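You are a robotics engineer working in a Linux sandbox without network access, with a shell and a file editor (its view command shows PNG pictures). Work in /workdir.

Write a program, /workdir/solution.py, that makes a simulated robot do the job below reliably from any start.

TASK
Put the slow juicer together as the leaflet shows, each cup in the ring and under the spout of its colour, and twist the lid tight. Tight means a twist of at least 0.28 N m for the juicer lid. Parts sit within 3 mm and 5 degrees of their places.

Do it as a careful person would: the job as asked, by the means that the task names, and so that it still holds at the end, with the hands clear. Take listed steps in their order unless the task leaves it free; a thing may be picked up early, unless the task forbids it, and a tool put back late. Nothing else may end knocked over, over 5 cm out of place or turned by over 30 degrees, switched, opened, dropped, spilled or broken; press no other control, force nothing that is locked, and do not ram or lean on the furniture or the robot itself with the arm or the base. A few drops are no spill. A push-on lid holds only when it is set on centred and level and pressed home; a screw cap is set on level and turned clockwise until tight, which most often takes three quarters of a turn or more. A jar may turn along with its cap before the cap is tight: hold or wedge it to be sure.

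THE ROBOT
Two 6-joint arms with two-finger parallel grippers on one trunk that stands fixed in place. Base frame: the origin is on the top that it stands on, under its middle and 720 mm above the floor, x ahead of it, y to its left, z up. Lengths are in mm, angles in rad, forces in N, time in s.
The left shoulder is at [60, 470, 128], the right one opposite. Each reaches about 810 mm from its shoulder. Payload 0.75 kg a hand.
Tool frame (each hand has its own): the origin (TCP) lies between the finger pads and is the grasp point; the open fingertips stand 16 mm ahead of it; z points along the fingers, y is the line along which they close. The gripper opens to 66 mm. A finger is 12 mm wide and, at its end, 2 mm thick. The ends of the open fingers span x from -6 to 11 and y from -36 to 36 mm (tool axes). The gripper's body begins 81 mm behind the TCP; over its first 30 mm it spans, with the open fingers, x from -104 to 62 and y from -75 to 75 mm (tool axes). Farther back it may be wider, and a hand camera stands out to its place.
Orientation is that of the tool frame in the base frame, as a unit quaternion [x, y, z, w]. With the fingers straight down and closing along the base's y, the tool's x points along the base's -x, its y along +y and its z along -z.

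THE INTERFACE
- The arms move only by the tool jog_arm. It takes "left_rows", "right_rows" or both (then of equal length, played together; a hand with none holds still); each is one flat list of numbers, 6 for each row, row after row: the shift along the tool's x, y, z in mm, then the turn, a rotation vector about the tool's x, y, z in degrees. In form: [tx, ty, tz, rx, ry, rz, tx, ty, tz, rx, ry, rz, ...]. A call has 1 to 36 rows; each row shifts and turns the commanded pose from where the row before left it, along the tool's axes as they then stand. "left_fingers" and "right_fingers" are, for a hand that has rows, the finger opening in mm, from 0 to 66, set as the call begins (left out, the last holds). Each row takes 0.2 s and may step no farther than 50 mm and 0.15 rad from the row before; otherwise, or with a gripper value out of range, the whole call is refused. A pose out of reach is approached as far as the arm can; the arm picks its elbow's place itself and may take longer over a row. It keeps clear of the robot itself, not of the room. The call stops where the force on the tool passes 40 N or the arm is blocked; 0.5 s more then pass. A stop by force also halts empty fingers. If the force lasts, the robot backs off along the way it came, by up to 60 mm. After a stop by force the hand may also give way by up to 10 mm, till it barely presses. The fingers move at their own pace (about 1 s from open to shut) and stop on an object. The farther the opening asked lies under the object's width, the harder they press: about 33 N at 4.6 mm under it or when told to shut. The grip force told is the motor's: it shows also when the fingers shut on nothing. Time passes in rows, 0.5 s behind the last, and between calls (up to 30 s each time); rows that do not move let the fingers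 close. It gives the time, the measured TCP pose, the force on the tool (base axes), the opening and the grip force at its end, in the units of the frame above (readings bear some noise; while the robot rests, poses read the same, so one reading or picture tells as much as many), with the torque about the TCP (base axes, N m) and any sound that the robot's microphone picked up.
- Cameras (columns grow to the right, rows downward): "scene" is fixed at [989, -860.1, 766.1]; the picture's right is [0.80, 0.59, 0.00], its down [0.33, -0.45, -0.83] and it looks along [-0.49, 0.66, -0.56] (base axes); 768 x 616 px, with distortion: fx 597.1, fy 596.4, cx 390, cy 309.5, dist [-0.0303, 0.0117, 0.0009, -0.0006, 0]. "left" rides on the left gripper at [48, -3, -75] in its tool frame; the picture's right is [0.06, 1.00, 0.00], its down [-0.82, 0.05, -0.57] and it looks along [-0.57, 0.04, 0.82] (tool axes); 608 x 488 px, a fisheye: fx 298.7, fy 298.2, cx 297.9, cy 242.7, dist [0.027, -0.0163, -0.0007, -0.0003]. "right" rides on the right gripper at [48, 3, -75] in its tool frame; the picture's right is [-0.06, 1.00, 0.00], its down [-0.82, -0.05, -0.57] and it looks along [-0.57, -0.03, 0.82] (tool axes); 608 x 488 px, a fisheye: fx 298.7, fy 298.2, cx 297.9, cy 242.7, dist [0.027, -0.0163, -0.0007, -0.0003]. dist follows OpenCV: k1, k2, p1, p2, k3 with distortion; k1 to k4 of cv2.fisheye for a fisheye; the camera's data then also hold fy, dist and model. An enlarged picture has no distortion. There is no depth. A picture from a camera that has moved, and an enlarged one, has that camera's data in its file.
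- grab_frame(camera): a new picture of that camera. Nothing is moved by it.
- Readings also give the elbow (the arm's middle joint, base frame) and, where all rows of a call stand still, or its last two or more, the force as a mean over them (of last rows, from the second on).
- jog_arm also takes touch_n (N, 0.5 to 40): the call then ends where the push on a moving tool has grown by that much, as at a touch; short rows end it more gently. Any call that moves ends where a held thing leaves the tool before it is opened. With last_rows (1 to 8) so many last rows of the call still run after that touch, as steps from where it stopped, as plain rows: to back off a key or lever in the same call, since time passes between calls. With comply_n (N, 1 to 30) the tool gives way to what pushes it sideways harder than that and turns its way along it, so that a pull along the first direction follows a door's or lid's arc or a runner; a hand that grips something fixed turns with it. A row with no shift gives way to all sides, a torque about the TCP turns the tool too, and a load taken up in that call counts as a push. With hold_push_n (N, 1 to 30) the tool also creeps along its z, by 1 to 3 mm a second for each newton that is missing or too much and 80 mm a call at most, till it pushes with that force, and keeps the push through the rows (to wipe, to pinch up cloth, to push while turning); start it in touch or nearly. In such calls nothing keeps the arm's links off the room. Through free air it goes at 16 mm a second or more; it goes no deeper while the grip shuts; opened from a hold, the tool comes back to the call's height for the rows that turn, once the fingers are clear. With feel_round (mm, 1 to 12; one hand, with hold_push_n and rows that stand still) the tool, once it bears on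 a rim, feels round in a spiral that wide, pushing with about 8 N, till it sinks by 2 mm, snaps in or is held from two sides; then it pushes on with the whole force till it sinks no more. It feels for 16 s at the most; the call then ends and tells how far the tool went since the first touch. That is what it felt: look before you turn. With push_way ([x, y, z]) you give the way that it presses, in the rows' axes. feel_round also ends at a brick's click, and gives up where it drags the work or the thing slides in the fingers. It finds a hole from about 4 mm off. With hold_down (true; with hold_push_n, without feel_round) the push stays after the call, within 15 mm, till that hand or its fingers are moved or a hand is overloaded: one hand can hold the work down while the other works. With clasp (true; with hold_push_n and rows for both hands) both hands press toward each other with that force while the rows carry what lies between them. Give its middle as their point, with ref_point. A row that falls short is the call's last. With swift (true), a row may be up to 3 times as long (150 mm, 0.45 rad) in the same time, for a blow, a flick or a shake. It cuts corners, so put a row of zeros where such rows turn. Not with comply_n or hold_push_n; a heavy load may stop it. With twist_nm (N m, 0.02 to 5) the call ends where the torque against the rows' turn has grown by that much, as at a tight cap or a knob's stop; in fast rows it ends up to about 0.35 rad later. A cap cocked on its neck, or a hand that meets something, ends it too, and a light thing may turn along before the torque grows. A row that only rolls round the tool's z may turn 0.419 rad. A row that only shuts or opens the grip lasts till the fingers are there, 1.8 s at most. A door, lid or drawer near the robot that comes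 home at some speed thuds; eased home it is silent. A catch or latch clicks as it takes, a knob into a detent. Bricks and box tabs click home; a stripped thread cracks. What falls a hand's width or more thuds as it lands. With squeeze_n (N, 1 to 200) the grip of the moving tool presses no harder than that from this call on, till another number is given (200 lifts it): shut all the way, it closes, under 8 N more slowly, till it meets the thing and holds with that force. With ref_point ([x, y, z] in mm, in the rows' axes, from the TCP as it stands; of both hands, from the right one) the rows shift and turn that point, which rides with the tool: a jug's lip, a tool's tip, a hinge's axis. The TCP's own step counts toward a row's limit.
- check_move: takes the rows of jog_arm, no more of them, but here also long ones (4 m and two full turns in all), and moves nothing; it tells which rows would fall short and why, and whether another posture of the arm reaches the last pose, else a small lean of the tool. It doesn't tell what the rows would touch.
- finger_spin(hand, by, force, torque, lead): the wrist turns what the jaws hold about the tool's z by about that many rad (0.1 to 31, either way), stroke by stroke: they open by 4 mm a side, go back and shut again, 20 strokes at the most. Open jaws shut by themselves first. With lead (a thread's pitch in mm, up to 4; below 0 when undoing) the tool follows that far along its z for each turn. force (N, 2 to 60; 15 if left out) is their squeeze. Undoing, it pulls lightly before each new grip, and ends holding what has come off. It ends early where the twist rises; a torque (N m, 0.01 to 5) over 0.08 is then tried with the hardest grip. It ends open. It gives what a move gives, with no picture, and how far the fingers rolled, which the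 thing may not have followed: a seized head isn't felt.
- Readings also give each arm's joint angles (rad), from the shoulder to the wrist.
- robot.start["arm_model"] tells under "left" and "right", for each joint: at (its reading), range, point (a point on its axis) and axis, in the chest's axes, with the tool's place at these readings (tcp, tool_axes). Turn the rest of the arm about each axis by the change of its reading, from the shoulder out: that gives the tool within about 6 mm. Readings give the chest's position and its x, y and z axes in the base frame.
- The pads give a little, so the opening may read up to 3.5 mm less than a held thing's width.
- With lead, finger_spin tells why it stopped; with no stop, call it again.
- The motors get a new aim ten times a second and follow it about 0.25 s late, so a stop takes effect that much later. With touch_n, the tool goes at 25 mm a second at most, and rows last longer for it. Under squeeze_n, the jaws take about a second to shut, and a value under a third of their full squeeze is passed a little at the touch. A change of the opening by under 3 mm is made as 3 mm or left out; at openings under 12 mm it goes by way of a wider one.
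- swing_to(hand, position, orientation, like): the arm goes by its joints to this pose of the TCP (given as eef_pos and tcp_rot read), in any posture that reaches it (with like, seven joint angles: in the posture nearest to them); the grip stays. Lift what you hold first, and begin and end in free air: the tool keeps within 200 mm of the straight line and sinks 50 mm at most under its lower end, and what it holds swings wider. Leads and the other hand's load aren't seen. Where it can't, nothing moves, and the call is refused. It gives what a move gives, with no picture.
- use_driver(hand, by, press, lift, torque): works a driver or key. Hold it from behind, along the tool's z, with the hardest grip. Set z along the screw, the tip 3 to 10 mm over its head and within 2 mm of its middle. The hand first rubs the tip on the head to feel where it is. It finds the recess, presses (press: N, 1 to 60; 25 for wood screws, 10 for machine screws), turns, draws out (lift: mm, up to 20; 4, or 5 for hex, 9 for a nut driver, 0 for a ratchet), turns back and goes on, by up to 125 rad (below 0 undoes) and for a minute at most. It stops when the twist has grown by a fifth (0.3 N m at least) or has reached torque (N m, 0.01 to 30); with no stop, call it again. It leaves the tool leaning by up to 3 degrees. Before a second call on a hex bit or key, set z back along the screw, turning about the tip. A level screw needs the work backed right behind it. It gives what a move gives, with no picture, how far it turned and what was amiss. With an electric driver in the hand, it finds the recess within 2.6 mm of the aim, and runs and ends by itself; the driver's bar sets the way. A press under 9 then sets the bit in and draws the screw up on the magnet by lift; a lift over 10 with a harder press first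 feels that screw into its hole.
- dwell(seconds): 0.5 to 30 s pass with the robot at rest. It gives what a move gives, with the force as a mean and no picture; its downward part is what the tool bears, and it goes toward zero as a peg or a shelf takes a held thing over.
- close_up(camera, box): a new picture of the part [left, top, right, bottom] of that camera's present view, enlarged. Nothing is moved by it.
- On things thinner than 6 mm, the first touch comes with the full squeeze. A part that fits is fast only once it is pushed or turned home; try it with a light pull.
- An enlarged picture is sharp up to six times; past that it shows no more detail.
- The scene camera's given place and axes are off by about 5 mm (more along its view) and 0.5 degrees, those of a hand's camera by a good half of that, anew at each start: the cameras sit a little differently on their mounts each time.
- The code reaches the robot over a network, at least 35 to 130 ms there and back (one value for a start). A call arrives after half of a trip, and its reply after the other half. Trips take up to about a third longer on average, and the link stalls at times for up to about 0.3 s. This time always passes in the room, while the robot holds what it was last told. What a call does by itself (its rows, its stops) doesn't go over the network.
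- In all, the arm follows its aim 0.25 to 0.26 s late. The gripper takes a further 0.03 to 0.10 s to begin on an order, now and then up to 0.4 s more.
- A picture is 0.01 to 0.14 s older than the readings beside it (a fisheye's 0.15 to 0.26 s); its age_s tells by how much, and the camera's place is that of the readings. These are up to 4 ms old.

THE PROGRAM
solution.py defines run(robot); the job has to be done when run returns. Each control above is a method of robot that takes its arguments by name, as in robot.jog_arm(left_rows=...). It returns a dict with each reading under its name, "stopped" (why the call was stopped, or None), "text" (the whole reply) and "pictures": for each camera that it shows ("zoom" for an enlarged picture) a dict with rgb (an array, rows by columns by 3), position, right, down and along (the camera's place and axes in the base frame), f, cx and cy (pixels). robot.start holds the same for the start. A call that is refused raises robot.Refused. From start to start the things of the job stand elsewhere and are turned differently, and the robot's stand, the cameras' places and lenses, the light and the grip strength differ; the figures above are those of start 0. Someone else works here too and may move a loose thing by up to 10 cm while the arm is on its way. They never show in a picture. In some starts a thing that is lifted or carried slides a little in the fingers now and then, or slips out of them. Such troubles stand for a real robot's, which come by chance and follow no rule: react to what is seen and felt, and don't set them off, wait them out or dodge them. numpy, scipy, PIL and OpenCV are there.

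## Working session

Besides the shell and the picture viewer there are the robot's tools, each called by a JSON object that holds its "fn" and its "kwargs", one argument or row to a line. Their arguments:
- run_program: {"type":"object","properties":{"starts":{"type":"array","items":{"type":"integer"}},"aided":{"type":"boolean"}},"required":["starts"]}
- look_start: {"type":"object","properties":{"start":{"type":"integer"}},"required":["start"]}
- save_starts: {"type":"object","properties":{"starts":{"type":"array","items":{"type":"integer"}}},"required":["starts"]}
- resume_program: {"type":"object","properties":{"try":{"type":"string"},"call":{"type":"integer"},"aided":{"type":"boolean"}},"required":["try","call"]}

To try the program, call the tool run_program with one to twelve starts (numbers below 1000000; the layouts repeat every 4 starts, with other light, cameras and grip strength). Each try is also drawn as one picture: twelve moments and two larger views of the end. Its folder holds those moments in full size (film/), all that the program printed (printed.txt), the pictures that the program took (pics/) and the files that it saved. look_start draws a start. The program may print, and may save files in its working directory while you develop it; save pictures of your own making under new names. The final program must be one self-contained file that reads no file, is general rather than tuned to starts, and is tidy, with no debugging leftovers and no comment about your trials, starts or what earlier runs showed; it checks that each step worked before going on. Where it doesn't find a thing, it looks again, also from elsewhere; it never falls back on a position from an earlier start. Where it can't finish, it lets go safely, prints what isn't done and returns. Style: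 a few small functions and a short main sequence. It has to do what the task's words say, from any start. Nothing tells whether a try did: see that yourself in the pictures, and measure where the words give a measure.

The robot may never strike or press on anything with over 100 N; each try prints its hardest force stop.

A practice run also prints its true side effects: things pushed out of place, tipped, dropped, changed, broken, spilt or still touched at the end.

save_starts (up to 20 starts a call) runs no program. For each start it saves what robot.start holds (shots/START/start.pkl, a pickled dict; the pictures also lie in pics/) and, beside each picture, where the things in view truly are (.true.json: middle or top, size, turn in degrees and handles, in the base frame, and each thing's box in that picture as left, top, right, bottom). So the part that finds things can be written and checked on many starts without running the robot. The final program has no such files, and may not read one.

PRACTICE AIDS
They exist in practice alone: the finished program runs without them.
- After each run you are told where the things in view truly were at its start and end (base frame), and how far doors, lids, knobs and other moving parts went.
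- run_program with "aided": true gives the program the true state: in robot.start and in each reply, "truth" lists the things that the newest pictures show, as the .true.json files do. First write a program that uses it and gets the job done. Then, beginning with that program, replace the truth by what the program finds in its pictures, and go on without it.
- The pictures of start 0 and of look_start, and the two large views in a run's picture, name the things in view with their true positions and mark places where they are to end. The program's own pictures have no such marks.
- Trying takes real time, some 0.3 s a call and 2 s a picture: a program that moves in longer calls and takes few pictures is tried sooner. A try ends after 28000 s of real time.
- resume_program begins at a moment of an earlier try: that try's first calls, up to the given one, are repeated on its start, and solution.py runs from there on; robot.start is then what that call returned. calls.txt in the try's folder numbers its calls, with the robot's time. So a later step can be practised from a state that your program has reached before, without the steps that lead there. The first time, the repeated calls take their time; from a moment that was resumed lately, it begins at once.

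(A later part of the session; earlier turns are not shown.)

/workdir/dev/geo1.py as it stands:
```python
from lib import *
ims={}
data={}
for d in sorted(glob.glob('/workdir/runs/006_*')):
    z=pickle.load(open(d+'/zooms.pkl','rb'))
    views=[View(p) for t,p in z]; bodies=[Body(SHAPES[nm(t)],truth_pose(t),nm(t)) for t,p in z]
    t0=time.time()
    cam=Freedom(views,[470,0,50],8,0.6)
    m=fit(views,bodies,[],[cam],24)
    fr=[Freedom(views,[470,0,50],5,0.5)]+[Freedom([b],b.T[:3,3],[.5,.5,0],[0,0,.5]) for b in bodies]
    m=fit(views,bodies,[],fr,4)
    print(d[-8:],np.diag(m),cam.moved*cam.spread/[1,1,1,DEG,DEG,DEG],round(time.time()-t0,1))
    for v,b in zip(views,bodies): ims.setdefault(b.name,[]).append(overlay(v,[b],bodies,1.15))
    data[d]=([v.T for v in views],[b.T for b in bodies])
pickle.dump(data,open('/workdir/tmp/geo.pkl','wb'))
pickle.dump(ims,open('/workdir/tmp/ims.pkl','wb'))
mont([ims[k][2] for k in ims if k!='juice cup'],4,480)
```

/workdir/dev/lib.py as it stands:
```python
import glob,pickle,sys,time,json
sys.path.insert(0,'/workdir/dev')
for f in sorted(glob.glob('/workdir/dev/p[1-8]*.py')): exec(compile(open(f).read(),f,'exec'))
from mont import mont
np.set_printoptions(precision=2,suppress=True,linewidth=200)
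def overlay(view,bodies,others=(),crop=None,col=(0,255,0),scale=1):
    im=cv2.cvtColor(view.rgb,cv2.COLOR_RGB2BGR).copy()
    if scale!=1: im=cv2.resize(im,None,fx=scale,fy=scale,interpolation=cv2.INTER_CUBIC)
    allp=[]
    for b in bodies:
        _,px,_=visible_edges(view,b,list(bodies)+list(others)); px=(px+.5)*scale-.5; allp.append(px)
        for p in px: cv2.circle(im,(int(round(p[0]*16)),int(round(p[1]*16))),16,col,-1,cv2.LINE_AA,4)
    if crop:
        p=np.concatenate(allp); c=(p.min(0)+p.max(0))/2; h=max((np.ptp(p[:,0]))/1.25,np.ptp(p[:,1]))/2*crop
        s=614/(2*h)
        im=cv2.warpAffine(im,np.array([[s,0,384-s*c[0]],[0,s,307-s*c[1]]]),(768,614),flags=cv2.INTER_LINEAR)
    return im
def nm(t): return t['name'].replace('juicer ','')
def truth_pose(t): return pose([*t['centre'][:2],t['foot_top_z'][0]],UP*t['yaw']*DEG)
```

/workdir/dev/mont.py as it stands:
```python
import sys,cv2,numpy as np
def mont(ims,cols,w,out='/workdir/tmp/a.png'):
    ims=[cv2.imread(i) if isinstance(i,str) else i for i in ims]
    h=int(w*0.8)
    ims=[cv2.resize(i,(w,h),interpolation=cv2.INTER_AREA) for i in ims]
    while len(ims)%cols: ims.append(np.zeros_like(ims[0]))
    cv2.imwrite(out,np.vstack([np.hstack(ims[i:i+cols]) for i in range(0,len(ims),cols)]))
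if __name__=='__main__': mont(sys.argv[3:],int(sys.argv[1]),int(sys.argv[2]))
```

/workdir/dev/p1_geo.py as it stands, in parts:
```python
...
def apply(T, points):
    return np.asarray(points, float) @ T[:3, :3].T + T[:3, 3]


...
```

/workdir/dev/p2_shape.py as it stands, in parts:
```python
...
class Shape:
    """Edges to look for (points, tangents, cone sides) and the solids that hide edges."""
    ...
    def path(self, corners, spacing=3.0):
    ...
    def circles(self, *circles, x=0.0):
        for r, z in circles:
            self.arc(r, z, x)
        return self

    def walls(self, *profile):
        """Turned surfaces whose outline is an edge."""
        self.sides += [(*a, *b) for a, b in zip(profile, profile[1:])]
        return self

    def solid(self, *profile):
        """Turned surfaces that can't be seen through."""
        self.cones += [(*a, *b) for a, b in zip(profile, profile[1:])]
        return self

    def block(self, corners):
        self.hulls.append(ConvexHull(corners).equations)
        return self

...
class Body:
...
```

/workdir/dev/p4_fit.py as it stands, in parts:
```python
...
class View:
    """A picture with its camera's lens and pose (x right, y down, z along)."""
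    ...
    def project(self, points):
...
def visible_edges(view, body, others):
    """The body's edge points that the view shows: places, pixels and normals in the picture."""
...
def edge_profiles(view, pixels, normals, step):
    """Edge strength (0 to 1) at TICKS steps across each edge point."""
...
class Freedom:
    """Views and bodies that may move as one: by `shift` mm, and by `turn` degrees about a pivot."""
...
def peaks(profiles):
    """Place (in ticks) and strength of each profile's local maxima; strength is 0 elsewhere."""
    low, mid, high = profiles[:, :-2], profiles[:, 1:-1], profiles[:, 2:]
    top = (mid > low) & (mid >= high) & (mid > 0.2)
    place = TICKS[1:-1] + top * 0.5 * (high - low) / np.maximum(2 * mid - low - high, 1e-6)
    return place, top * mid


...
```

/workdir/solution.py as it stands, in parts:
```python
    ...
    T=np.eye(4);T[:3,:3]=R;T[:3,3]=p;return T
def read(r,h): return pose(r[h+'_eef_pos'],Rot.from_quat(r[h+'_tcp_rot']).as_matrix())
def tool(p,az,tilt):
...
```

View /workdir/tmp/a.png

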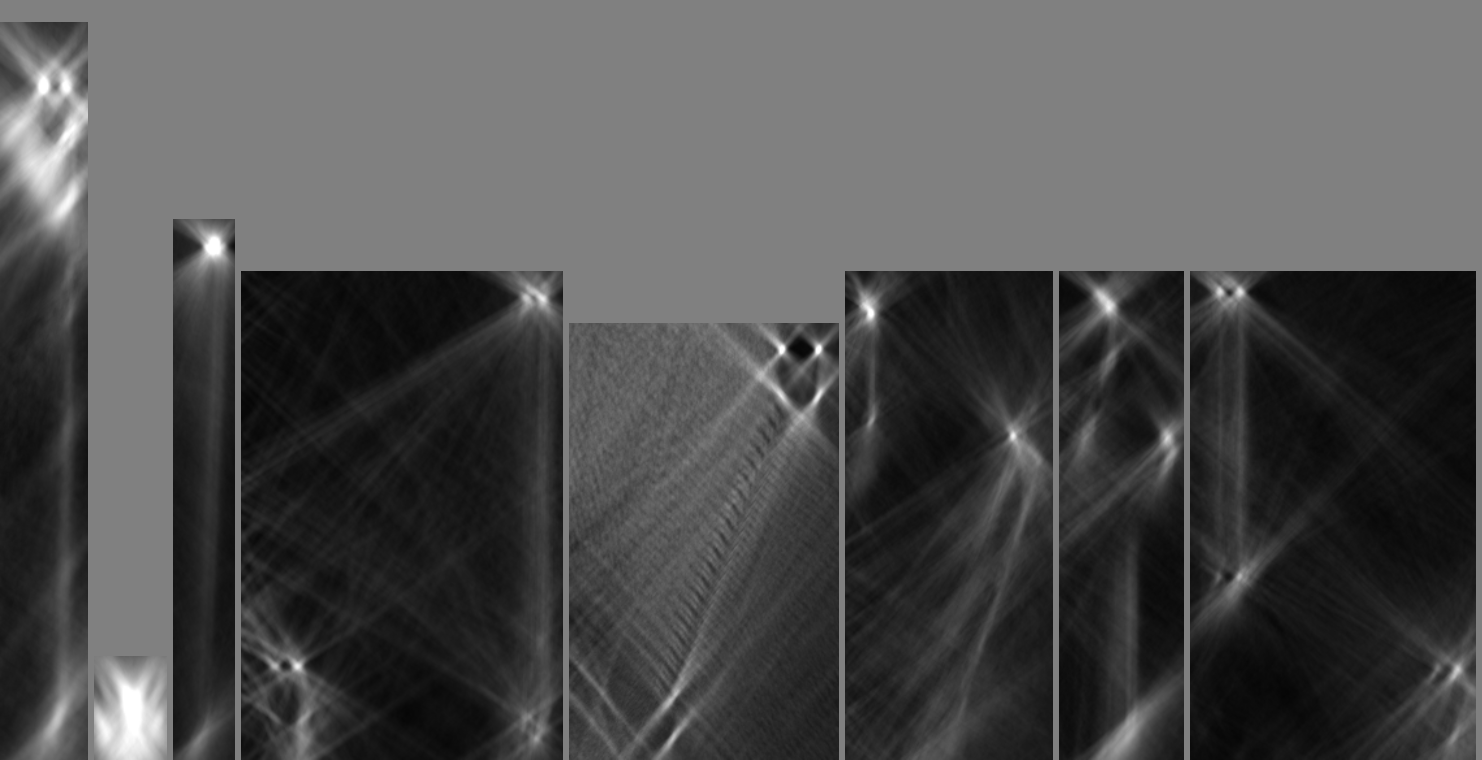

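```bash
cd /workdir/dev; cat > p3_parts.py <<'E'
def cup_shape():
    return (Shape().circles((25, 0), (28.3, 95), (26.7, 95)).walls((25, 0), (28.3, 95))
            .solid((0, 0), (25, 0), (28.3, 95), (26.7, 95)))
def drum_shape():
    return (Shape().circles((61, 0), (61.75, 85), (58.75, 85), (15, 14), (10.5, 14), (15.5,3.25)).walls((61, 0), (61.75, 85)).solid((15.5,3.25),(15,14),(10.5,14)))
def strainer_shape():
    return (Shape().circles((58, 75), (51, 75), (58, 66), (51,66), (30, 0), (30.5, 9)).walls((30.5,9),(53,66))
            .solid((16, 6), (16, 0), (30, 0), (30.5, 9), (53, 66), (58, 66), (58, 75), (51, 75), (51, 66), (28, 6), (16, 6)))
def auger_shape():
    return (Shape().circles((9, 82.5), (9, 61), (36.25, 58.25)).walls((9, 61), (9, 82)).solid((0,0),(18, 0), (36.25, 58.25), (9, 61), (9, 82.5), (0, 83)))
def pusher_shape():
    return (Shape().circles((19, 0), (27, 54), (27, 58), (15.5, 83), (15.7, 73.3),(11,58)).walls((19, 0), (19, 54))
            .solid((0,0),(19, 0), (19, 54), (27, 54), (27, 58), (11, 58), (11, 73.3), (15.7, 73.3), (15.5, 83), (0, 83)))
def lid_shape():
    return (Shape().circles((66, 0), (66.5, 13), (24.5, 85.5), (20.75, 85.5),(24.5,31)).walls((24.5, 31), (24.5, 85.5)).solid((66, 0), (66.5, 13)))
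def motor_shape():
    s=Shape().circles((66,8),(68,124),(68,111.5)).walls((66,8),(68,111.5)).solid((66,8),(68,111.5),(68,124),(0,124))
    for r in (63,67.7): s.arc(r,133.3,0,15,165).arc(r,133.3,0,195,345)
    for x in (-104,104): s.circles((31,14),(27.2,14),x=x)
    return s
SHAPES = {"juice cup": cup_shape(), "pulp cup": cup_shape(), "drum": drum_shape(), "strainer": strainer_shape(),
          "auger": auger_shape(), "pusher": pusher_shape(), "lid": lid_shape(), "motor": motor_shape()}
E
python3 geo1.py; python3 geo2.py 104
cat > geo3.py <<'E'
from lib import *
data=pickle.load(open('/workdir/tmp/geo.pkl','rb'))
def rect(name,org,ex,ey,w,h,s=3,sel=None):
    out=[]
    for d,(vT,bT) in data.items():
        z=pickle.load(open(d+'/zooms.pkl','rb'))
        for (t,p),T,B in zip(z,vT,bT):
            if nm(t)!=name or (sel and not sel(T)): continue
            v=View(p); v.T=T
            X,Y=np.meshgrid(np.arange(-w,w,1/s),np.arange(h,-h,-1/s))
            px=v.project(apply(B,np.array(org)+X[...,None]*ex+Y[...,None]*ey)).astype(np.float32)
            out.append(cv2.remap(v.rgb[...,::-1].copy(),px,None,1))
    im=np.mean(out,0); im=(255*(im/255)**.7).astype(np.uint8)
    for x in range(-w//10*10,w,10):
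        for y in range(-h//10*10,h,10): cv2.circle(im,(int((x+w)*s),int((h-y)*s)),2 if x%50==0 and y%50==0 else 1,(0,255,0),-1)
    return im
X,Y,Z=np.eye(3)
if __name__=='__main__':
    a=rect('motor',[0,0,8],X,Y,150,80); b=rect('motor',[0,0,133.3],X,Y,150,80)
    c=rect('drum',[0,-10,40],X,Z,150,50,sel=lambda T:T[1,3]>0); d=rect('drum',[0,-10,40],X,Z,150,50,sel=lambda T:T[1,3]<0)
    cv2.imwrite('/workdir/tmp/a.png',np.vstack([np.hstack([a,b]),np.hstack([c,d])]))
E
python3 geo3.py
```

```text
_start10 [0.71 0.66 0.63 0.75 0.94 0.87 0.71 0.88] [ -7.93   7.97 -10.67  -0.28   0.27  -0.43] 1.5
_start13 [0.7  0.56 0.65 0.78 0.93 0.8  0.59 0.83] [10.16  5.48  2.96  0.12  0.09 -0.22] 1.4
_start15 [0.68 0.52 0.67 0.85 0.92 0.79 0.63 0.82] [ 0.36  5.77 -5.8   0.24  0.25  0.43] 1.3
_start16 [0.71 0.61 0.65 0.75 0.92 0.72 0.52 0.84] [-5.84  1.33  3.76 -0.02  0.28 -0.04] 1.3
_start17 [0.61 0.53 0.46 0.68 0.98 0.78 0.59 0.82] [-3.99 -2.93 -2.67 -0.18  0.6  -0.21] 1.0
6_start4 [0.76 0.54 0.6  0.86 0.96 0.72 0.52 0.82] [2.92 1.37 0.54 0.38 0.32 0.15] 1.1
6_start5 [0.69 0.54 0.7  0.76 0.98 0.82 0.67 0.84] [-10.71  -3.61   5.9    0.11   0.69   0.31] 1.2
6_start9 [0.71 0.58 0.62 0.73 0.97 0.74 0.7  0.82] [-2.02  6.73  1.53  0.27  0.13 -0.23] 1.2
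motor (63.25,133.5):0.73 (67.75,133.5):0.62 (68.0,111.0):0.56 (67.75,124.0):0.56 (68.75,123.25):0.54 (64.5,119.25):0.51 (63.0,116.75):0.49 (65.75,131.25):0.48 (71.5,127.5):0.46 (58.25,125.25):0.46 (65.25,136.0):0.45
ring (29.25,13.5):0.60 (24.5,8.75):0.51 (28.5,6.5):0.49 (27.0,6.0):0.49 (33.75,9.75):0.47 (23.0,10.75):0.47 (34.25,15.75):0.38 (34.0,14.5):0.38 (24.5,15.75):0.32
cup (27.0,94.5):0.70 (25.25,0.25):0.26 (28.5,81.75):0.15 (28.5,82.75):0.14 (28.5,79.75):0.14 (28.25,77.25):0.14 (28.0,72.5):0.14 (28.0,74.75):0.14 (27.75,66.25):0.14 (27.75,64.5):0.14 (27.5,61.25):0.14
drum (14.75,14.0):0.68 (61.75,85.0):0.67 (59.0,85.0):0.60 (10.5,14.25):0.53 (16.0,4.25):0.43 (60.5,0.25):0.38 (58.75,4.25):0.36 (16.0,0.0):0.30 (15.5,-4.0):0.29 (61.5,2.25):0.28 (12.5,12.0):0.27
strainer (51.0,75.0):0.71 (58.0,75.0):0.69 (50.75,66.25):0.52 (58.0,66.25):0.50 (47.0,69.75):0.40 (29.75,0.0):0.39 (29.5,7.25):0.39 (30.5,8.75):0.38 (55.0,62.0):0.38 (52.75,59.5):0.32 (31.75,11.75):0.30
auger (9.0,82.0):0.73 (36.25,58.25):0.60 (9.0,61.5):0.39 (41.0,53.25):0.29 (39.25,55.5):0.28 (38.75,44.25):0.22 (38.75,45.5):0.22 (39.0,46.5):0.22 (34.0,49.0):0.22 (40.75,50.25):0.21 (36.0,51.0):0.21
pusher (15.5,83.25):0.59 (14.0,84.75):0.51 (26.75,57.75):0.47 (27.25,54.0):0.35 (19.5,0.5):0.34 (19.25,2.5):0.34 (16.0,73.5):0.30 (11.0,58.25):0.29 (17.5,87.5):0.18 (20.25,78.0):0.17 (18.75,86.0):0.17
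lid (24.5,85.75):0.69 (20.75,85.75):0.66 (66.5,13.0):0.57 (24.5,31.0):0.49 (22.5,83.75):0.36 (22.75,87.5):0.34 (20.5,30.75):0.32 (66.25,0.75):0.32 (62.5,13.0):0.32 (69.75,9.0):0.24 (24.75,81.75):0.22
```

View /workdir/tmp/a.png

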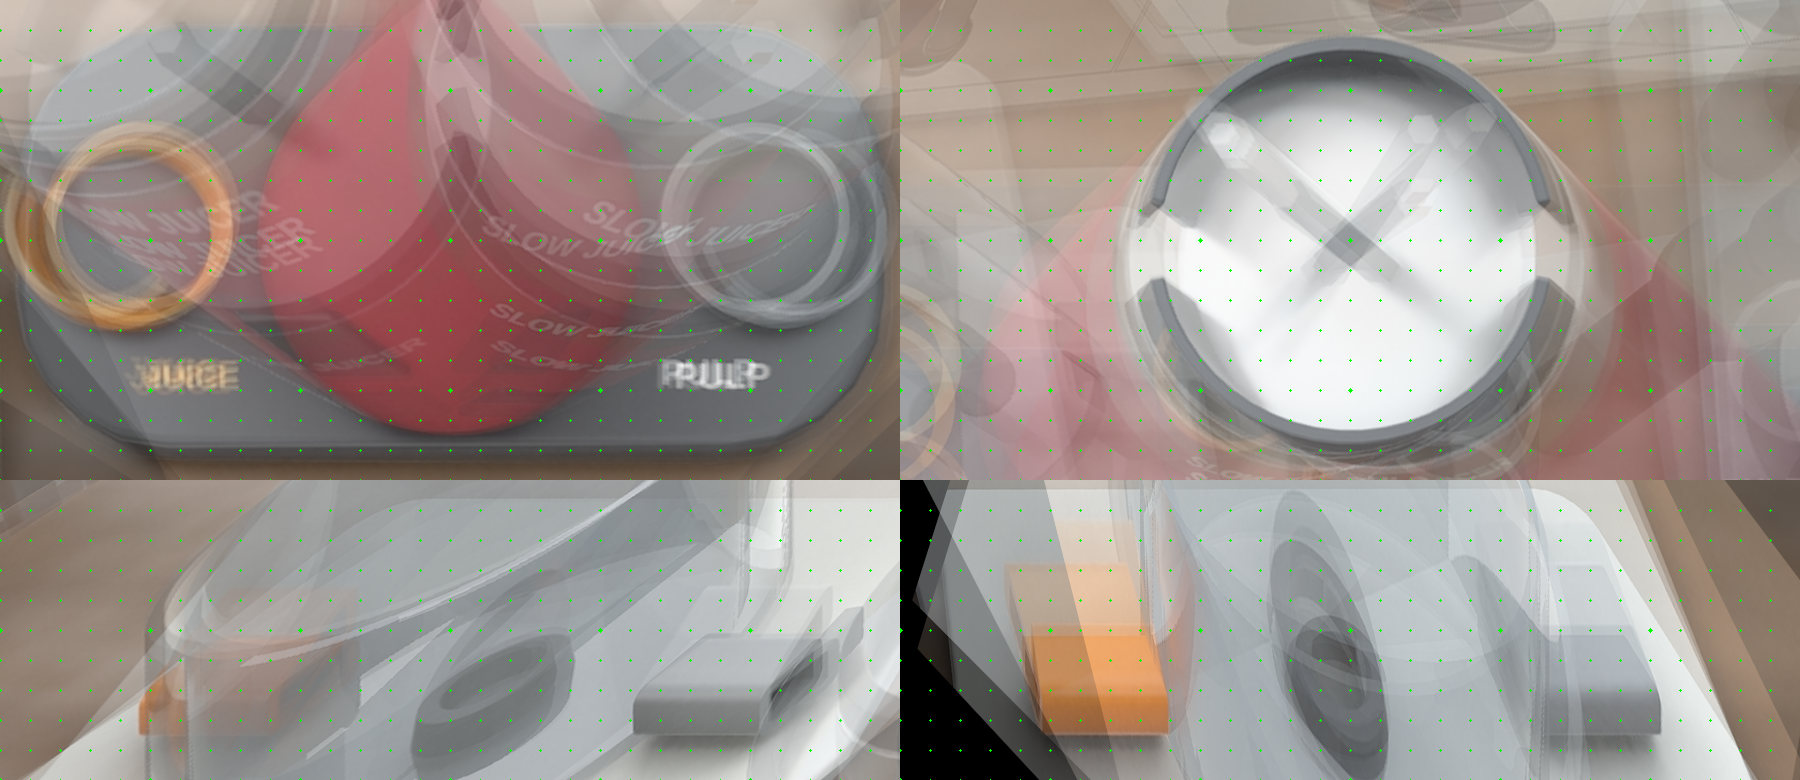

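```bash
cd /workdir/dev; cat > geo4.py <<'E'
from lib import *
from scipy.optimize import minimize
data=pickle.load(open('/workdir/tmp/geo.pkl','rb'))
V={}
for d,(vT,bT) in data.items():
    z=pickle.load(open(d+'/zooms.pkl','rb'))
    for (t,p),T,B in zip(z,vT,bT):
        v=View(p); v.T=T; n=nm(t)
        V.setdefault('cup' if 'cup' in n else n,[]).append((v,Body(SHAPES[n],B)))
def score(name,sh,w,hide=True):
    s=[]
    for v,b in V[name]:
        _,px,nr=visible_edges(v,Body(sh,b.T),[b] if hide else [])
        if len(px)<2: continue
        pl,st=peaks(edge_profiles(v,px,nr,0.7))
        s.append((st*np.exp(-.5*(pl*.7/w)**2)).max(1))
    return np.concatenate(s).mean() if s else 0
def opt(name,tag,f,x0,ws=(2,1),hide=True):
    x=np.array(x0,float)
    for w in ws:
        r=minimize(lambda x:-score(name,f(*x),w,hide),x,method='Nelder-Mead',options=dict(initial_simplex=np.r_[[x],x+np.eye(len(x))*w*.25],xatol=.03,fatol=1e-3,maxfev=60*len(x))); x=r.x
    print(name,tag,x,round(-r.fun,2),flush=True)
C=lambda r,z:Shape().circles((r,z))
if __name__=='__main__':
    for n,cs in {'cup':[(25.2,0),(27.8,95),(26.2,95)],'drum':[(60.6,0),(61.75,85),(59,85),(14.75,14),(10.5,14),(16,4.2)],'strainer':[(58,75),(51,75),(58,66.2),(51,66.2),(30,0),(30.5,8.8)],
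      'auger':[(9,82),(9,61.5),(36.25,58.25)],'pusher':[(19.5,.5),(27.2,54),(26.8,57.7),(15.5,83.3),(16,73.5),(11,58.2)],'lid':[(66.2,.5),(66.5,13),(62.5,13),(24.5,85.7),(20.75,85.7),(24.5,31)],'motor':[(64,13),(68,124),(68,111),(63.2,124)]}.items():
        for c in cs: opt(n,c,C,c)
    W=lambda z0,z1:(lambda a,b:Shape().walls((a,z0),(b,z1)))
    opt('cup','wall',W(0,95),(25.2,28)); opt('drum','wall',W(0,85),(60.7,61.7)); opt('strainer','wall',W(9,66),(30.5,53)); opt('auger','pin',W(61,82),(9,9)); opt('pusher','wall',W(0,54),(19.3,19.3)); opt('lid','wall',W(31,85),(24.5,24.5)); opt('motor','wall',W(13,111),(65,67))
    opt('motor','rings',lambda a,b,z,x:Shape().circles((a,z),(b,z),x=x).circles((a,z),(b,z),x=-x),(31.3,27.3,18,105),ws=(4,2,1))
    opt('motor','collar',lambda a,b,z:Shape().arc(a,z,0,13,167).arc(a,z,0,193,347).arc(b,z,0,13,167).arc(b,z,0,193,347),(63.2,67.7,133.5))
    for sy in (1,-1):
        for z0 in (1,11): opt('motor',f'plate {sy}',lambda y,z:Shape().path([(-95,y,z),(95,y,z)]),(70*sy,z0),ws=(4,2,1))
    opt('drum','spout low',lambda y,z:Shape().path([(63,y,z),(101,y,z)]).path([(-63,y,z),(-101,y,z)]),(-10,5.5),ws=(3,1))
    opt('drum','spout far top',lambda y,z:Shape().path([(63,y,z),(101,y,z)]).path([(-63,y,z),(-101,y,z)]),(10,19),ws=(6,3,1))
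E
python3 geo4.py; python3 - <<'E'
import sys; sys.path.insert(0,'/workdir/dev')
from geo3 import *
a=rect('motor',[0,0,12],X,Y,150,80,s=4,sel=lambda T:T[1,3]>0); b=rect('drum',[103,0,10],Y,Z,25,20,s=8,sel=lambda T:T[1,3]>0); c=rect('drum',[-103,0,10],Y,Z,25,20,s=8,sel=lambda T:T[1,3]<0)
cv2.imwrite('/workdir/tmp/a.png',np.hstack([a,np.vstack([b,c])]))
E
```

```text
cup (25.2, 0) [24.87 -0.09] 0.45
cup (27.8, 95) [27.44 95.7 ] 0.51
cup (26.2, 95) [27.27 94.22] 0.57
drum (60.6, 0) [60.44  0.17] 0.43
drum (61.75, 85) [61.91 84.91] 0.71
drum (59, 85) [58.84 84.9 ] 0.66
drum (14.75, 14) [14.78 14.1 ] 0.7
drum (10.5, 14) [10.39 14.16] 0.6
drum (16, 4.2) [16.25  4.47] 0.53
strainer (58, 75) [57.93 74.91] 0.76
strainer (51, 75) [50.87 74.94] 0.79
strainer (58, 66.2) [57.68 65.63] 0.88
strainer (51, 66.2) [50.87 66.02] 0.86
strainer (30, 0) [29.27 -0.32] 0.9
strainer (30.5, 8.8) [29.69  7.82] 0.92
auger (9, 82) [ 8.44 81.45] 0.81
auger (9, 61.5) [ 8.92 61.3 ] 0.67
auger (36.25, 58.25) [36.21 58.33] 0.66
pusher (19.5, 0.5) [19.5   0.66] 0.45
pusher (27.2, 54) [26.93 53.53] 0.53
pusher (26.8, 57.7) [26.78 57.72] 0.54
pusher (15.5, 83.3) [15.54 83.2 ] 0.54
pusher (16, 73.5) [15.78 73.15] 0.52
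pusher (11, 58.2) [11.69 60.11] 0.46
lid (66.2, 0.5) [66.84  1.66] 0.46
lid (66.5, 13) [66.44 12.91] 0.65
lid (62.5, 13) [62.51 12.97] 0.4
lid (24.5, 85.7) [24.51 85.63] 0.74
lid (20.75, 85.7) [20.65 85.62] 0.72
lid (24.5, 31) [24.51 30.9 ] 0.57
motor (64, 13) [64. 13.] -0.0
motor (68, 124) [ 67.74 123.95] 0.57
motor (68, 111) [ 68.49 111.7 ] 0.73
motor (63.2, 124) [ 62.43 124.91] 0.36
cup wall [25.24 28.34] 0.38
drum wall [61.86 61.83] 0.74
strainer wall [30.52 52.25] 0.79
auger pin [8.99 8.91] 0.82
pusher wall [19.7  19.57] 0.58
lid wall [24.41 24.47] 0.77
motor wall [65. 67.] -0.0
motor rings [ 29.29  29.29  17.06 106.21] 0.54
motor collar [ 63.35  67.78 133.57] 0.76
motor plate 1 [68.79 11.36] 0.7
motor plate 1 [68.88 11.26] 0.69
motor plate -1 [-69.25   1.18] 0.54
motor plate -1 [-69.4    9.29] 0.55
drum spout low [-10.08   5.16] 0.59
drum spout far top [ 9.59 17.48] 0.61
```

View /workdir/tmp/a.png

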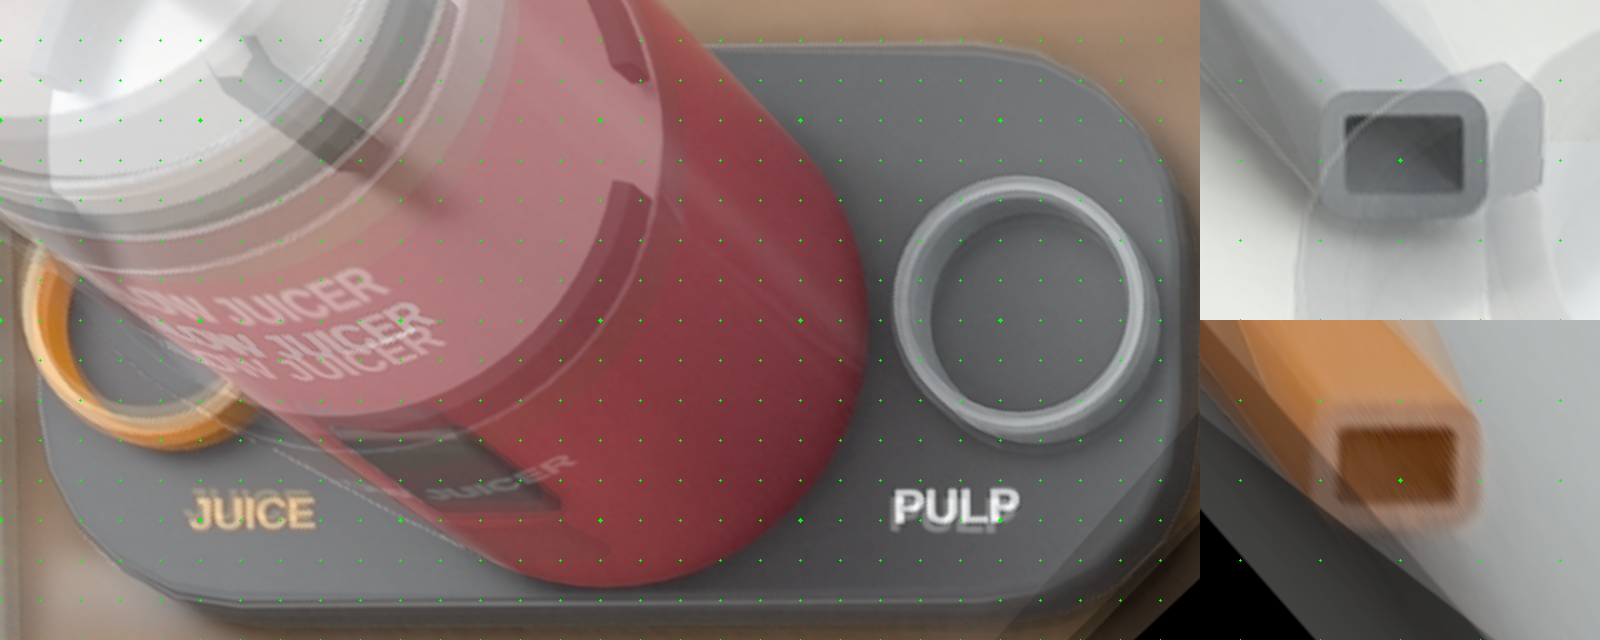

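```bash
cd /workdir/dev; cat > p3_parts.py <<'E'
def cup_shape():
    return (Shape().circles((25, 0), (28.2, 95), (26.5, 95)).walls((25.2, 0), (28.2, 95))
            .solid((0, 0), (25.1, 0), (28.1, 95)))


def drum_shape():
    shape = (Shape().circles((60.5, 0), (61.9, 85), (58.9, 85), (14.8, 14), (10.4, 14), (16.2, 4.4))
             .walls((61.9, 3), (61.9, 85)).solid((16, 4), (16, 11), (14.6, 14), (10.4, 14)))
    for end in (103, -103):
        root = end * 62 / 103
        shape.block(box((root, end), (-9.6, 9.6), (4, 18)))
        shape.path([(end, y, z) for y, z in ((-7.4, 6.2), (7.4, 6.2), (7.4, 15.8), (-7.4, 15.8),
                                             (-7.4, 6.2))], 2)
        for z in (4, 18):
            shape.path([(root, -9.8, z), (end, -9.8, z)], 2).path([(root, 9.8, z), (end, 9.8, z)], 2)
    return shape


def strainer_shape():
    return (Shape().circles((58, 75), (51, 75), (58, 66), (51, 66), (29.6, 0), (30, 8))
            .walls((30.5, 9), (52.3, 66))
            .solid((17, 0), (29.6, 0), (30, 8), (52.2, 66), (58, 66), (58, 75), (51, 75), (51, 66)))


def auger_shape():
    return (Shape().circles((9, 82), (9, 61.4), (36.2, 58.3)).walls((9, 61.4), (9, 82))
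            .solid((0, 0), (18, 0), (36.2, 58.3), (9, 61.3), (9, 82), (0, 82)))


def pusher_shape():
    return (Shape().circles((19.4, 0.6), (27, 53.8), (26.8, 57.7), (15.5, 83.2), (15.8, 73.2))
            .walls((19.6, 2), (19.6, 53)).walls((11, 60), (11, 72)).walls((16, 74), (16, 82))
            .solid((0, 0), (19.4, 0.6), (19.5, 53.8), (27, 53.8), (26.8, 57.7), (11, 58), (11, 73.2),
                   (15.8, 73.2), (15.5, 83.2), (0, 83.2)))


def lid_shape():
    return (Shape().circles((66.4, 0.5), (66.4, 12.9), (24.5, 85.6), (20.7, 85.6), (24.5, 30.9))
            .walls((24.5, 31), (24.5, 85)).walls((66.4, 1), (66.4, 12)).solid((66.3, 0.5), (66.3, 12.9)))


RING_X = 108.0


def motor_shape():
    shape = (Shape().circles((65, 12), (67.8, 124), (68.2, 111.4)).walls((65, 12), (67, 111))
             .walls((7, 126), (7, 168)).solid((64.5, 12), (66.5, 111), (68, 111.4), (67.7, 124), (0, 124)))
    for start in (11.5, 191.5):
        shape.arc(63.3, 133.6, 0, start, start + 157).arc(67.8, 133.6, 0, start, start + 157)
    for x in (-RING_X, RING_X):
        shape.circles((31, 17), (27.4, 17), x=x)
    a = np.linspace(0, 90, 7) * DEG
    corner = np.c_[92 + 50 * np.cos(a), 19 + 50 * np.sin(a), 11.3 + 0 * a]
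    half = np.r_[corner, corner[::-1] * [-1, 1, 1]]
    return shape.path(np.r_[half, half * [-1, -1, 1], half[:1]], 5)


SHAPES = {"juice cup": cup_shape(), "pulp cup": cup_shape(), "drum": drum_shape(),
          "strainer": strainer_shape(), "auger": auger_shape(), "pusher": pusher_shape(),
          "lid": lid_shape(), "motor": motor_shape()}
E
python3 geo1.py; cat > geo5.py <<'E'
from geo4 import *
opt('motor','rings',lambda a,b,z,x:Shape().circles((a,z),(b,z),x=x).circles((a,z),(b,z),x=-x),(31,27.4,17,108),ws=(1.5,1))
opt('cup','rim',lambda a,b,z:Shape().circles((a,z),(b,z)),(28.2,26.5,95),ws=(1,.7),hide=False)
W=lambda z0,z1:(lambda a,b:Shape().walls((a,z0),(b,z1)))
opt('motor','wall',W(13,110),(65,67),ws=(3,1),hide=False)
opt('cup','wall',W(0,95),(25.2,28),hide=False)
for c in [(65,12),(68,111.5),(67.8,124)]: opt('motor',c,C,c)
opt('motor','shaft',W(126,168),(7,7))
opt('motor','shaft top',C,(4.5,173))
opt('auger','cone',W(5,48),(20,34),ws=(4,2),hide=False)
opt('auger','foot',C,(19,0),ws=(4,2,1),hide=False)
ims=pickle.load(open('/workdir/tmp/ims.pkl','rb'))
h=pickle.load(open('/workdir/runs/007_start4/rec.pkl','rb'))
a=[cv2.resize(x[3][x[1]]['rgb'][140:300,150:450,::-1],(768,614),interpolation=cv2.INTER_CUBIC) for x in (h[2],h[7])]
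mont([ims['motor'][3],ims['drum'][3],ims['juice cup'][3],ims['pulp cup'][6]]+a,3,600)
E
python3 geo5.py
```

```text
_start10 [0.74 0.61 0.67 0.87 0.97 0.91 0.9  0.88] [ -7.74   7.69 -10.47  -0.27   0.28  -0.42] 1.4
_start13 [0.8  0.57 0.62 0.81 0.88 0.94 0.7  0.85] [10.37  5.56  3.27  0.14  0.03 -0.25] 1.3
_start15 [0.81 0.49 0.66 0.85 0.89 0.93 0.68 0.84] [ 0.33  5.77 -5.76  0.24  0.24  0.42] 1.3
_start16 [0.8  0.58 0.68 0.84 0.94 0.84 0.78 0.92] [-5.61  1.2   3.88 -0.03  0.29  0.  ] 1.3
_start17 [0.76 0.52 0.48 0.82 0.9  0.91 0.74 0.87] [-4.2  -3.08 -3.38 -0.29  0.56 -0.16] 1.1
6_start4 [0.83 0.56 0.6  0.84 0.88 0.91 0.75 0.85] [3.14 1.49 0.84 0.38 0.26 0.14] 1.2
6_start5 [0.8  0.67 0.67 0.92 0.94 0.89 0.88 0.88] [-10.64  -3.81   6.2    0.1    0.69   0.3 ] 1.2
6_start9 [0.79 0.6  0.59 0.88 0.92 0.75 0.89 0.83] [-1.81  6.31  2.26  0.21  0.19 -0.21] 1.2
motor rings [ 31.08  27.44  17.12 108.15] 0.88
cup rim [28.25 26.31 95.03] 0.36
motor wall [66.25 68.39] 0.72
cup wall [25.3  28.41] 0.39
motor (65, 12) [66.09 11.05] 0.75
motor (68, 111.5) [ 68.48 111.78] 0.74
motor (67.8, 124) [ 67.79 124.1 ] 0.58
motor shaft [6.79 6.81] 0.64
motor shaft top [  4.54 171.93] 0.67
auger cone [18.58 33.58] 0.48
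auger foot [19.65 -2.14] 0.28
```

View /workdir/tmp/a.png

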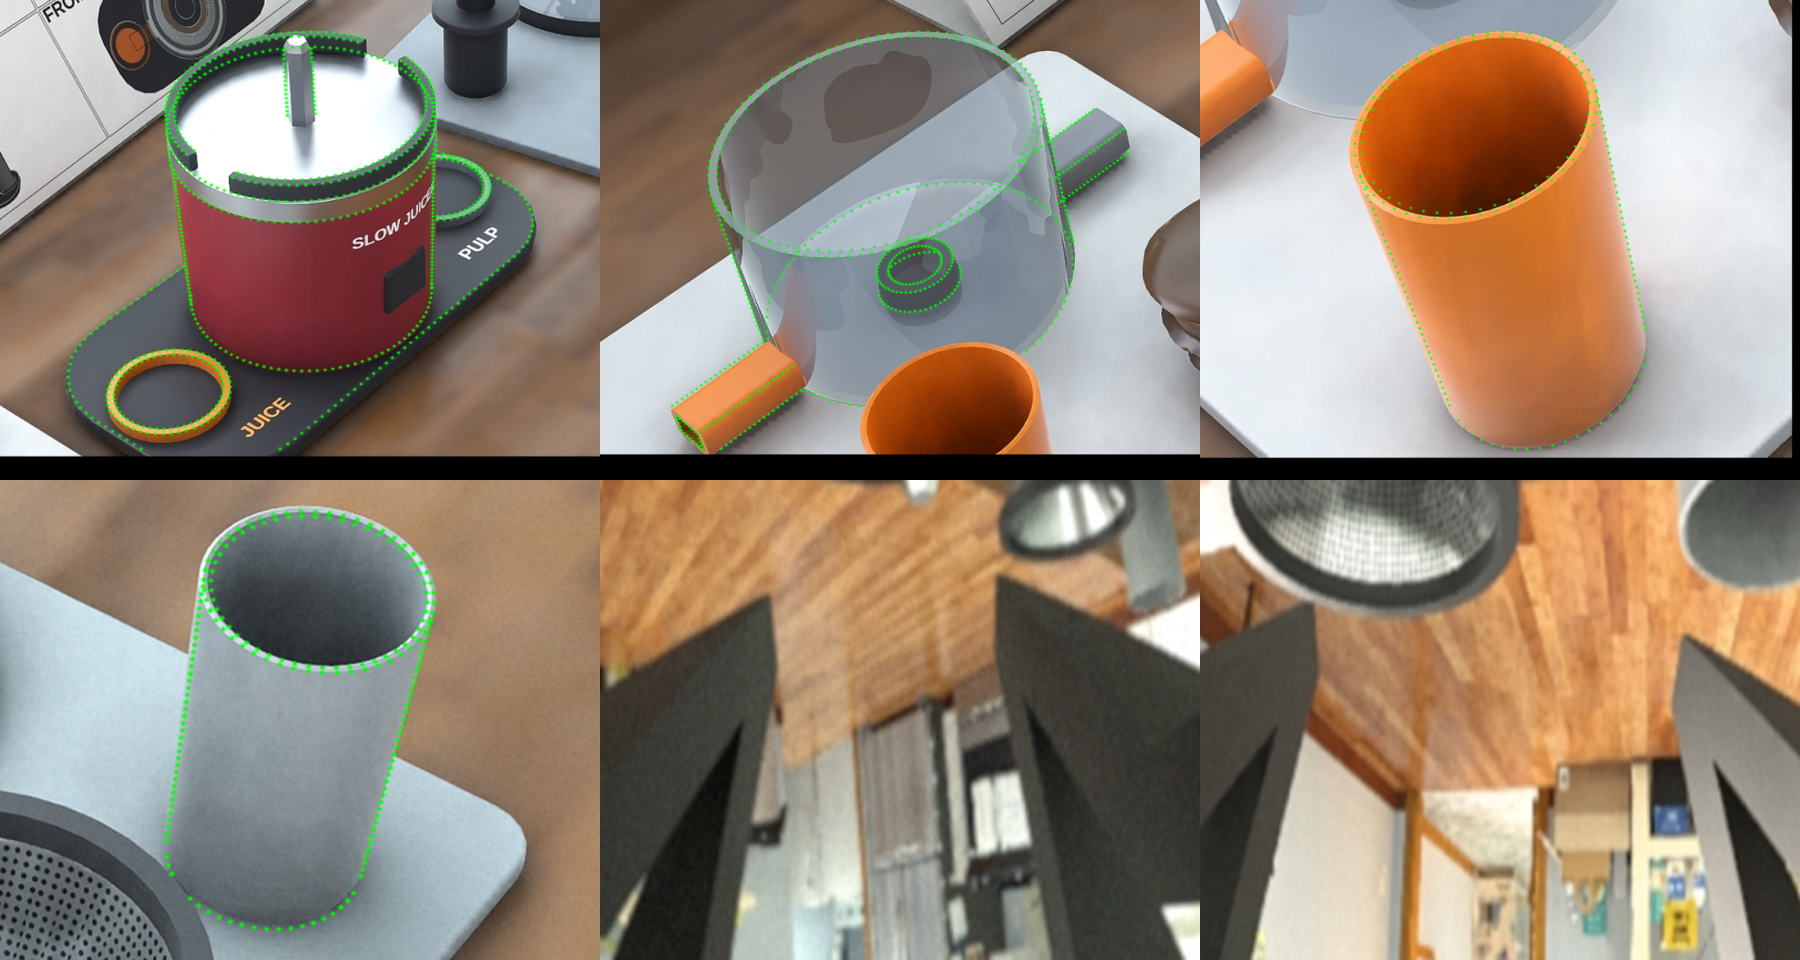

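```bash
cd /workdir/dev; sed -i 's/\[.5,.5,0\],\[0,0,.5\]/[2,2,0] if "cup" in b.name or b.name=="lid" else [.5,.5,0],[0,0,.5]/; s/m=fit(views,bodies,\[\],fr,4)/[fit([v],[b],[o for o in bodies if o is not b],[Freedom([b],b.T[:3,3],[2,2,0],0)],5) for v,b in zip(views,bodies) if "cup" in b.name]; fr=[Freedom(views,[470,0,50],5,0.5)]+[Freedom([b],b.T[:3,3],[.7,.7,0],[0,0,.5]) for b in bodies]; m=fit(views,bodies,[],fr,2)/' geo1.py
sed -i 's/(65, 12), (67.8, 124), (68.2, 111.4)).walls((65, 12), (67, 111))/(66.2, 11.5), (67.8, 124), (68.5, 111.8)).walls((66.2, 12), (68.4, 111))/; s/walls((7, 126), (7, 168)).solid((64.5, 12), (66.5, 111), (68, 111.4), (67.7, 124), (0, 124))/walls((6.8, 126), (6.8, 168)).solid((66, 12), (68.3, 111.8), (67.7, 124), (0, 124))/' p3_parts.py
python3 geo1.py | cut -c1-60; cat > geo5.py <<'E'
from geo4 import *
opt('cup','rim',lambda a,b,z:Shape().circles((a,z),(b,z)),(28.2,26.5,95),ws=(1,.7),hide=False)
W=lambda z0,z1:(lambda a,b:Shape().walls((a,z0),(b,z1)))
opt('cup','wall',W(0,95),(25.2,28),hide=False)
for n,cs in {'cup':[(25,0)],'lid':[(66.2,.5),(66.5,13),(62.5,13),(24.5,85.7),(20.75,85.7),(24.5,31)],'auger':[(9,82),(36.25,58.25)],'pusher':[(19.5,.5),(27.2,54),(26.8,57.7),(15.5,83.3),(16,73.5)]}.items():
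    for c in cs: opt(n,c,C,c)
E
python3 geo5.py
cat > fing.py <<'E'
from lib import *
from scipy.optimize import minimize
def tcp(r,h): 
    T=np.eye(4);T[:3,:3]=Rotation.from_quat(r[h+'_tcp_rot']).as_matrix();T[:3,3]=r[h+'_eef_pos'];return T
G=[]
def tv(p,r,h):
    v=View(p); v.T=inv(tcp(r,h))@v.T; return v
for s in range(20):
    st=pickle.load(open(f'/workdir/shots/{s}/start.pkl','rb'))
    for h in('left','right'): G.append([(tv(st['pictures'][h],st,h),st[h+'_width'])])
rec=pickle.load(open('/workdir/runs/007_start4/rec.pkl','rb'))
G.append([(tv(x[3][x[1]],x[2],x[1]),x[2]['right_width']) for x in rec[1:5]]); print([w for v,w in G[-1]])
def shape(w,p,which=(0,1,2)):
    x0,x1,g,t,xa,ya,xb,gb=p; s=Shape()
    for sg in(1,-1):
        L=[[(x0,w/2+g,16),(x1,w/2+g,16)],[(x0,w/2+g+t,16),(xa,w/2+ya,-22)],[(x1,w/2+g,16),(xb,w/2+gb,-40)]]
        for i in which: s.path(np.array(L[i])*[1,sg,1],1.2)
    return s
p=np.array([6,-6,0,1,16,16,-12,0.])
def sc(p,w):
    s=[]
    for g in G:
        for v,wd in g:
            _,px,nr=visible_edges(v,Body(shape(wd,p),np.eye(4)),[])
            pl,st=peaks(edge_profiles(v,px,nr,1.)); s.append((st*np.exp(-.5*(pl/w)**2)).max(1).mean()*(5 if len(g)>1 else 1))
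    return -np.mean(s)
T0=[[v.T.copy() for v,_ in g] for g in G]
def ims(): mont([overlay(v,[Body(shape(w,p),np.eye(4))],crop=1.2,scale=2) for v,w in [G[0][0],G[3][0],G[8][0],G[-1][1],G[-1][2],G[-1][3]]],3,500)
if __name__=='__main__':
  for it,w in enumerate((8,4,2,1.5,1.2)):
    if it:
        mv=[]
        for g,T in zip(G,T0):
            for (v,_),t in zip(g,T): v.T=t.copy()
            f=Freedom([v for v,_ in g],g[0][0].T[:3,3],3,.3)
            m=fit([g[0][0]],[Body(shape(g[0][1],p),np.eye(4))],[],[f],10); mv.append(np.r_[f.moved*f.spread/[1,1,1,DEG,DEG,DEG],m[0]])
        mv=np.array(mv); print('mean',mv.mean(0),'sd',mv.std(0))
        for g in G:
            for v,_ in g: v.T[:3,3]-=mv[:,:3].mean(0)
    r=minimize(sc,p,args=(w,),method='Nelder-Mead',options=dict(initial_simplex=np.r_[[p],p+np.eye(len(p))*w*.3],maxfev=250)); p=r.x; print(p,r.fun,flush=True)
  print(mv); ims()
E
python3 fing.py | head -30
```

```text
_start10 [0.87 0.66 0.73 0.84 0.97 0.91 0.88 0.88] [ -7.69  
_start13 [0.93 0.57 0.73 0.8  0.88 0.4  0.68 0.85] [10.16  5
_start15 [0.9  0.5  0.62 0.86 0.9  0.93 0.7  0.84] [ 0.39  5
_start16 [0.93 0.61 0.68 0.83 0.93 0.85 0.78 0.92] [-5.52  1
_start17 [0.89 0.52 0.54 0.81 0.91 0.92 0.74 0.87] [-4.25 -3
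6_start4 [0.92 0.53 0.66 0.84 0.88 0.47 0.75 0.85] [3.04 1.4
6_start5 [0.9  0.7  0.72 0.92 0.94 0.88 0.89 0.88] [-10.58  
6_start9 [0.91 0.6  0.64 0.88 0.91 0.75 0.89 0.83] [-1.8   6
cup rim [28.28 26.31 95.1 ] 0.37
cup wall [25.15 28.45] 0.42
cup (25, 0) [23.82 -0.99] 0.72
lid (66.2, 0.5) [67.07  2.04] 0.39
lid (66.5, 13) [66.39 12.85] 0.66
lid (62.5, 13) [62.48 12.9 ] 0.41
lid (24.5, 85.7) [24.49 85.64] 0.74
lid (20.75, 85.7) [20.63 85.63] 0.73
lid (24.5, 31) [24.49 30.84] 0.57
auger (9, 82) [ 8.89 82.06] 0.59
auger (36.25, 58.25) [36.24 58.31] 0.55
pusher (19.5, 0.5) [19.42  0.76] 0.53
pusher (27.2, 54) [27.05 53.43] 0.56
pusher (26.8, 57.7) [26.8  57.53] 0.6
pusher (15.5, 83.3) [15.47 83.38] 0.57
pusher (16, 73.5) [15.9 73. ] 0.54
[65.9, 40.1, 19.9, 0.0]
[  7.52  -1.55  -0.89  10.75  20.96  11.85 -15.92   1.9 ] -0.9137498696838471
mean [-0.46 -0.29  5.36  0.01 -0.16 -0.02  0.73] sd [2.6  1.62 4.04 0.13 0.09 0.11 0.06]
[  6.43  -1.31  -0.4   10.71  17.84  13.92 -19.94   4.76] -1.075483591001805
mean [-0.33 -0.29  1.06 -0.01 -0.26 -0.02  0.98] sd [2.9  1.46 3.32 0.13 0.21 0.16 0.02]
[  6.27  -1.    -0.15  10.66  17.81  13.75 -19.79   4.87] -1.0179684888682143
mean [-0.09 -0.29 -0.18 -0.01 -0.2  -0.02  0.98] sd [2.92 1.46 3.34 0.13 0.21 0.16 0.03]
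[  9.    -0.8   -0.18   1.19  17.06  16.7  -20.39   5.2 ] -0.9750308361796024
mean [-0.06 -0.3  -0.13 -0.01 -0.16 -0.02  0.98] sd [3.03 1.51 3.35 0.14 0.1  0.17 0.02]
[  9.13  -0.72  -0.18   1.07  17.15  16.56 -20.26   5.17] -0.9154296327729113
[[ 3.7   0.42 -2.   -0.04 -0.25 -0.05  0.93]
 [-4.38  2.78  1.61 -0.12 -0.16  0.01  0.99]
 [-3.51 -1.13  2.46 -0.36 -0.15  0.15  0.99]
 [-4.42  0.13  2.6  -0.03 -0.12  0.09  0.98]
 [ 0.16 -0.46 -4.65 -0.24 -0.09  0.    0.99]
 [-5.68 -0.94  5.06  0.01 -0.2  -0.06  0.99]
 [ 2.23  0.39  0.32  0.04 -0.04 -0.2   0.96]
 [ 0.52  1.09  1.84  0.09 -0.17  0.17  0.99]
 [ 3.99 -0.83 -4.39 -0.1  -0.18 -0.21  0.98]
 [-1.4   3.54 -5.92  0.03 -0.22 -0.13  0.98]
 [ 3.02 -0.99 -7.   -0.08 -0.18 -0.23  0.98]
 [-5.06 -2.38  2.8   0.21 -0.24  0.2   0.98]
 [ 1.87  0.71 -3.18 -0.09 -0.25 -0.22  0.99]
 [-2.19 -0.96  2.12 -0.02 -0.17  0.37  0.96]
 [-3.94 -0.02  2.13 -0.25 -0.24 -0.31  0.95]
 [-1.   -1.29  2.73  0.18 -0.22  0.08  0.98]
 [ 5.26 -0.66 -7.48 -0.12 -0.02 -0.21  0.97]
 [-4.77 -1.25  3.75 -0.03 -0.05  0.08  0.99]
 [-0.81 -2.26  1.14  0.06 -0.1  -0.09  0.95]
 [ 0.79 -2.98  1.25 -0.03  0.05  0.2   0.99]
```

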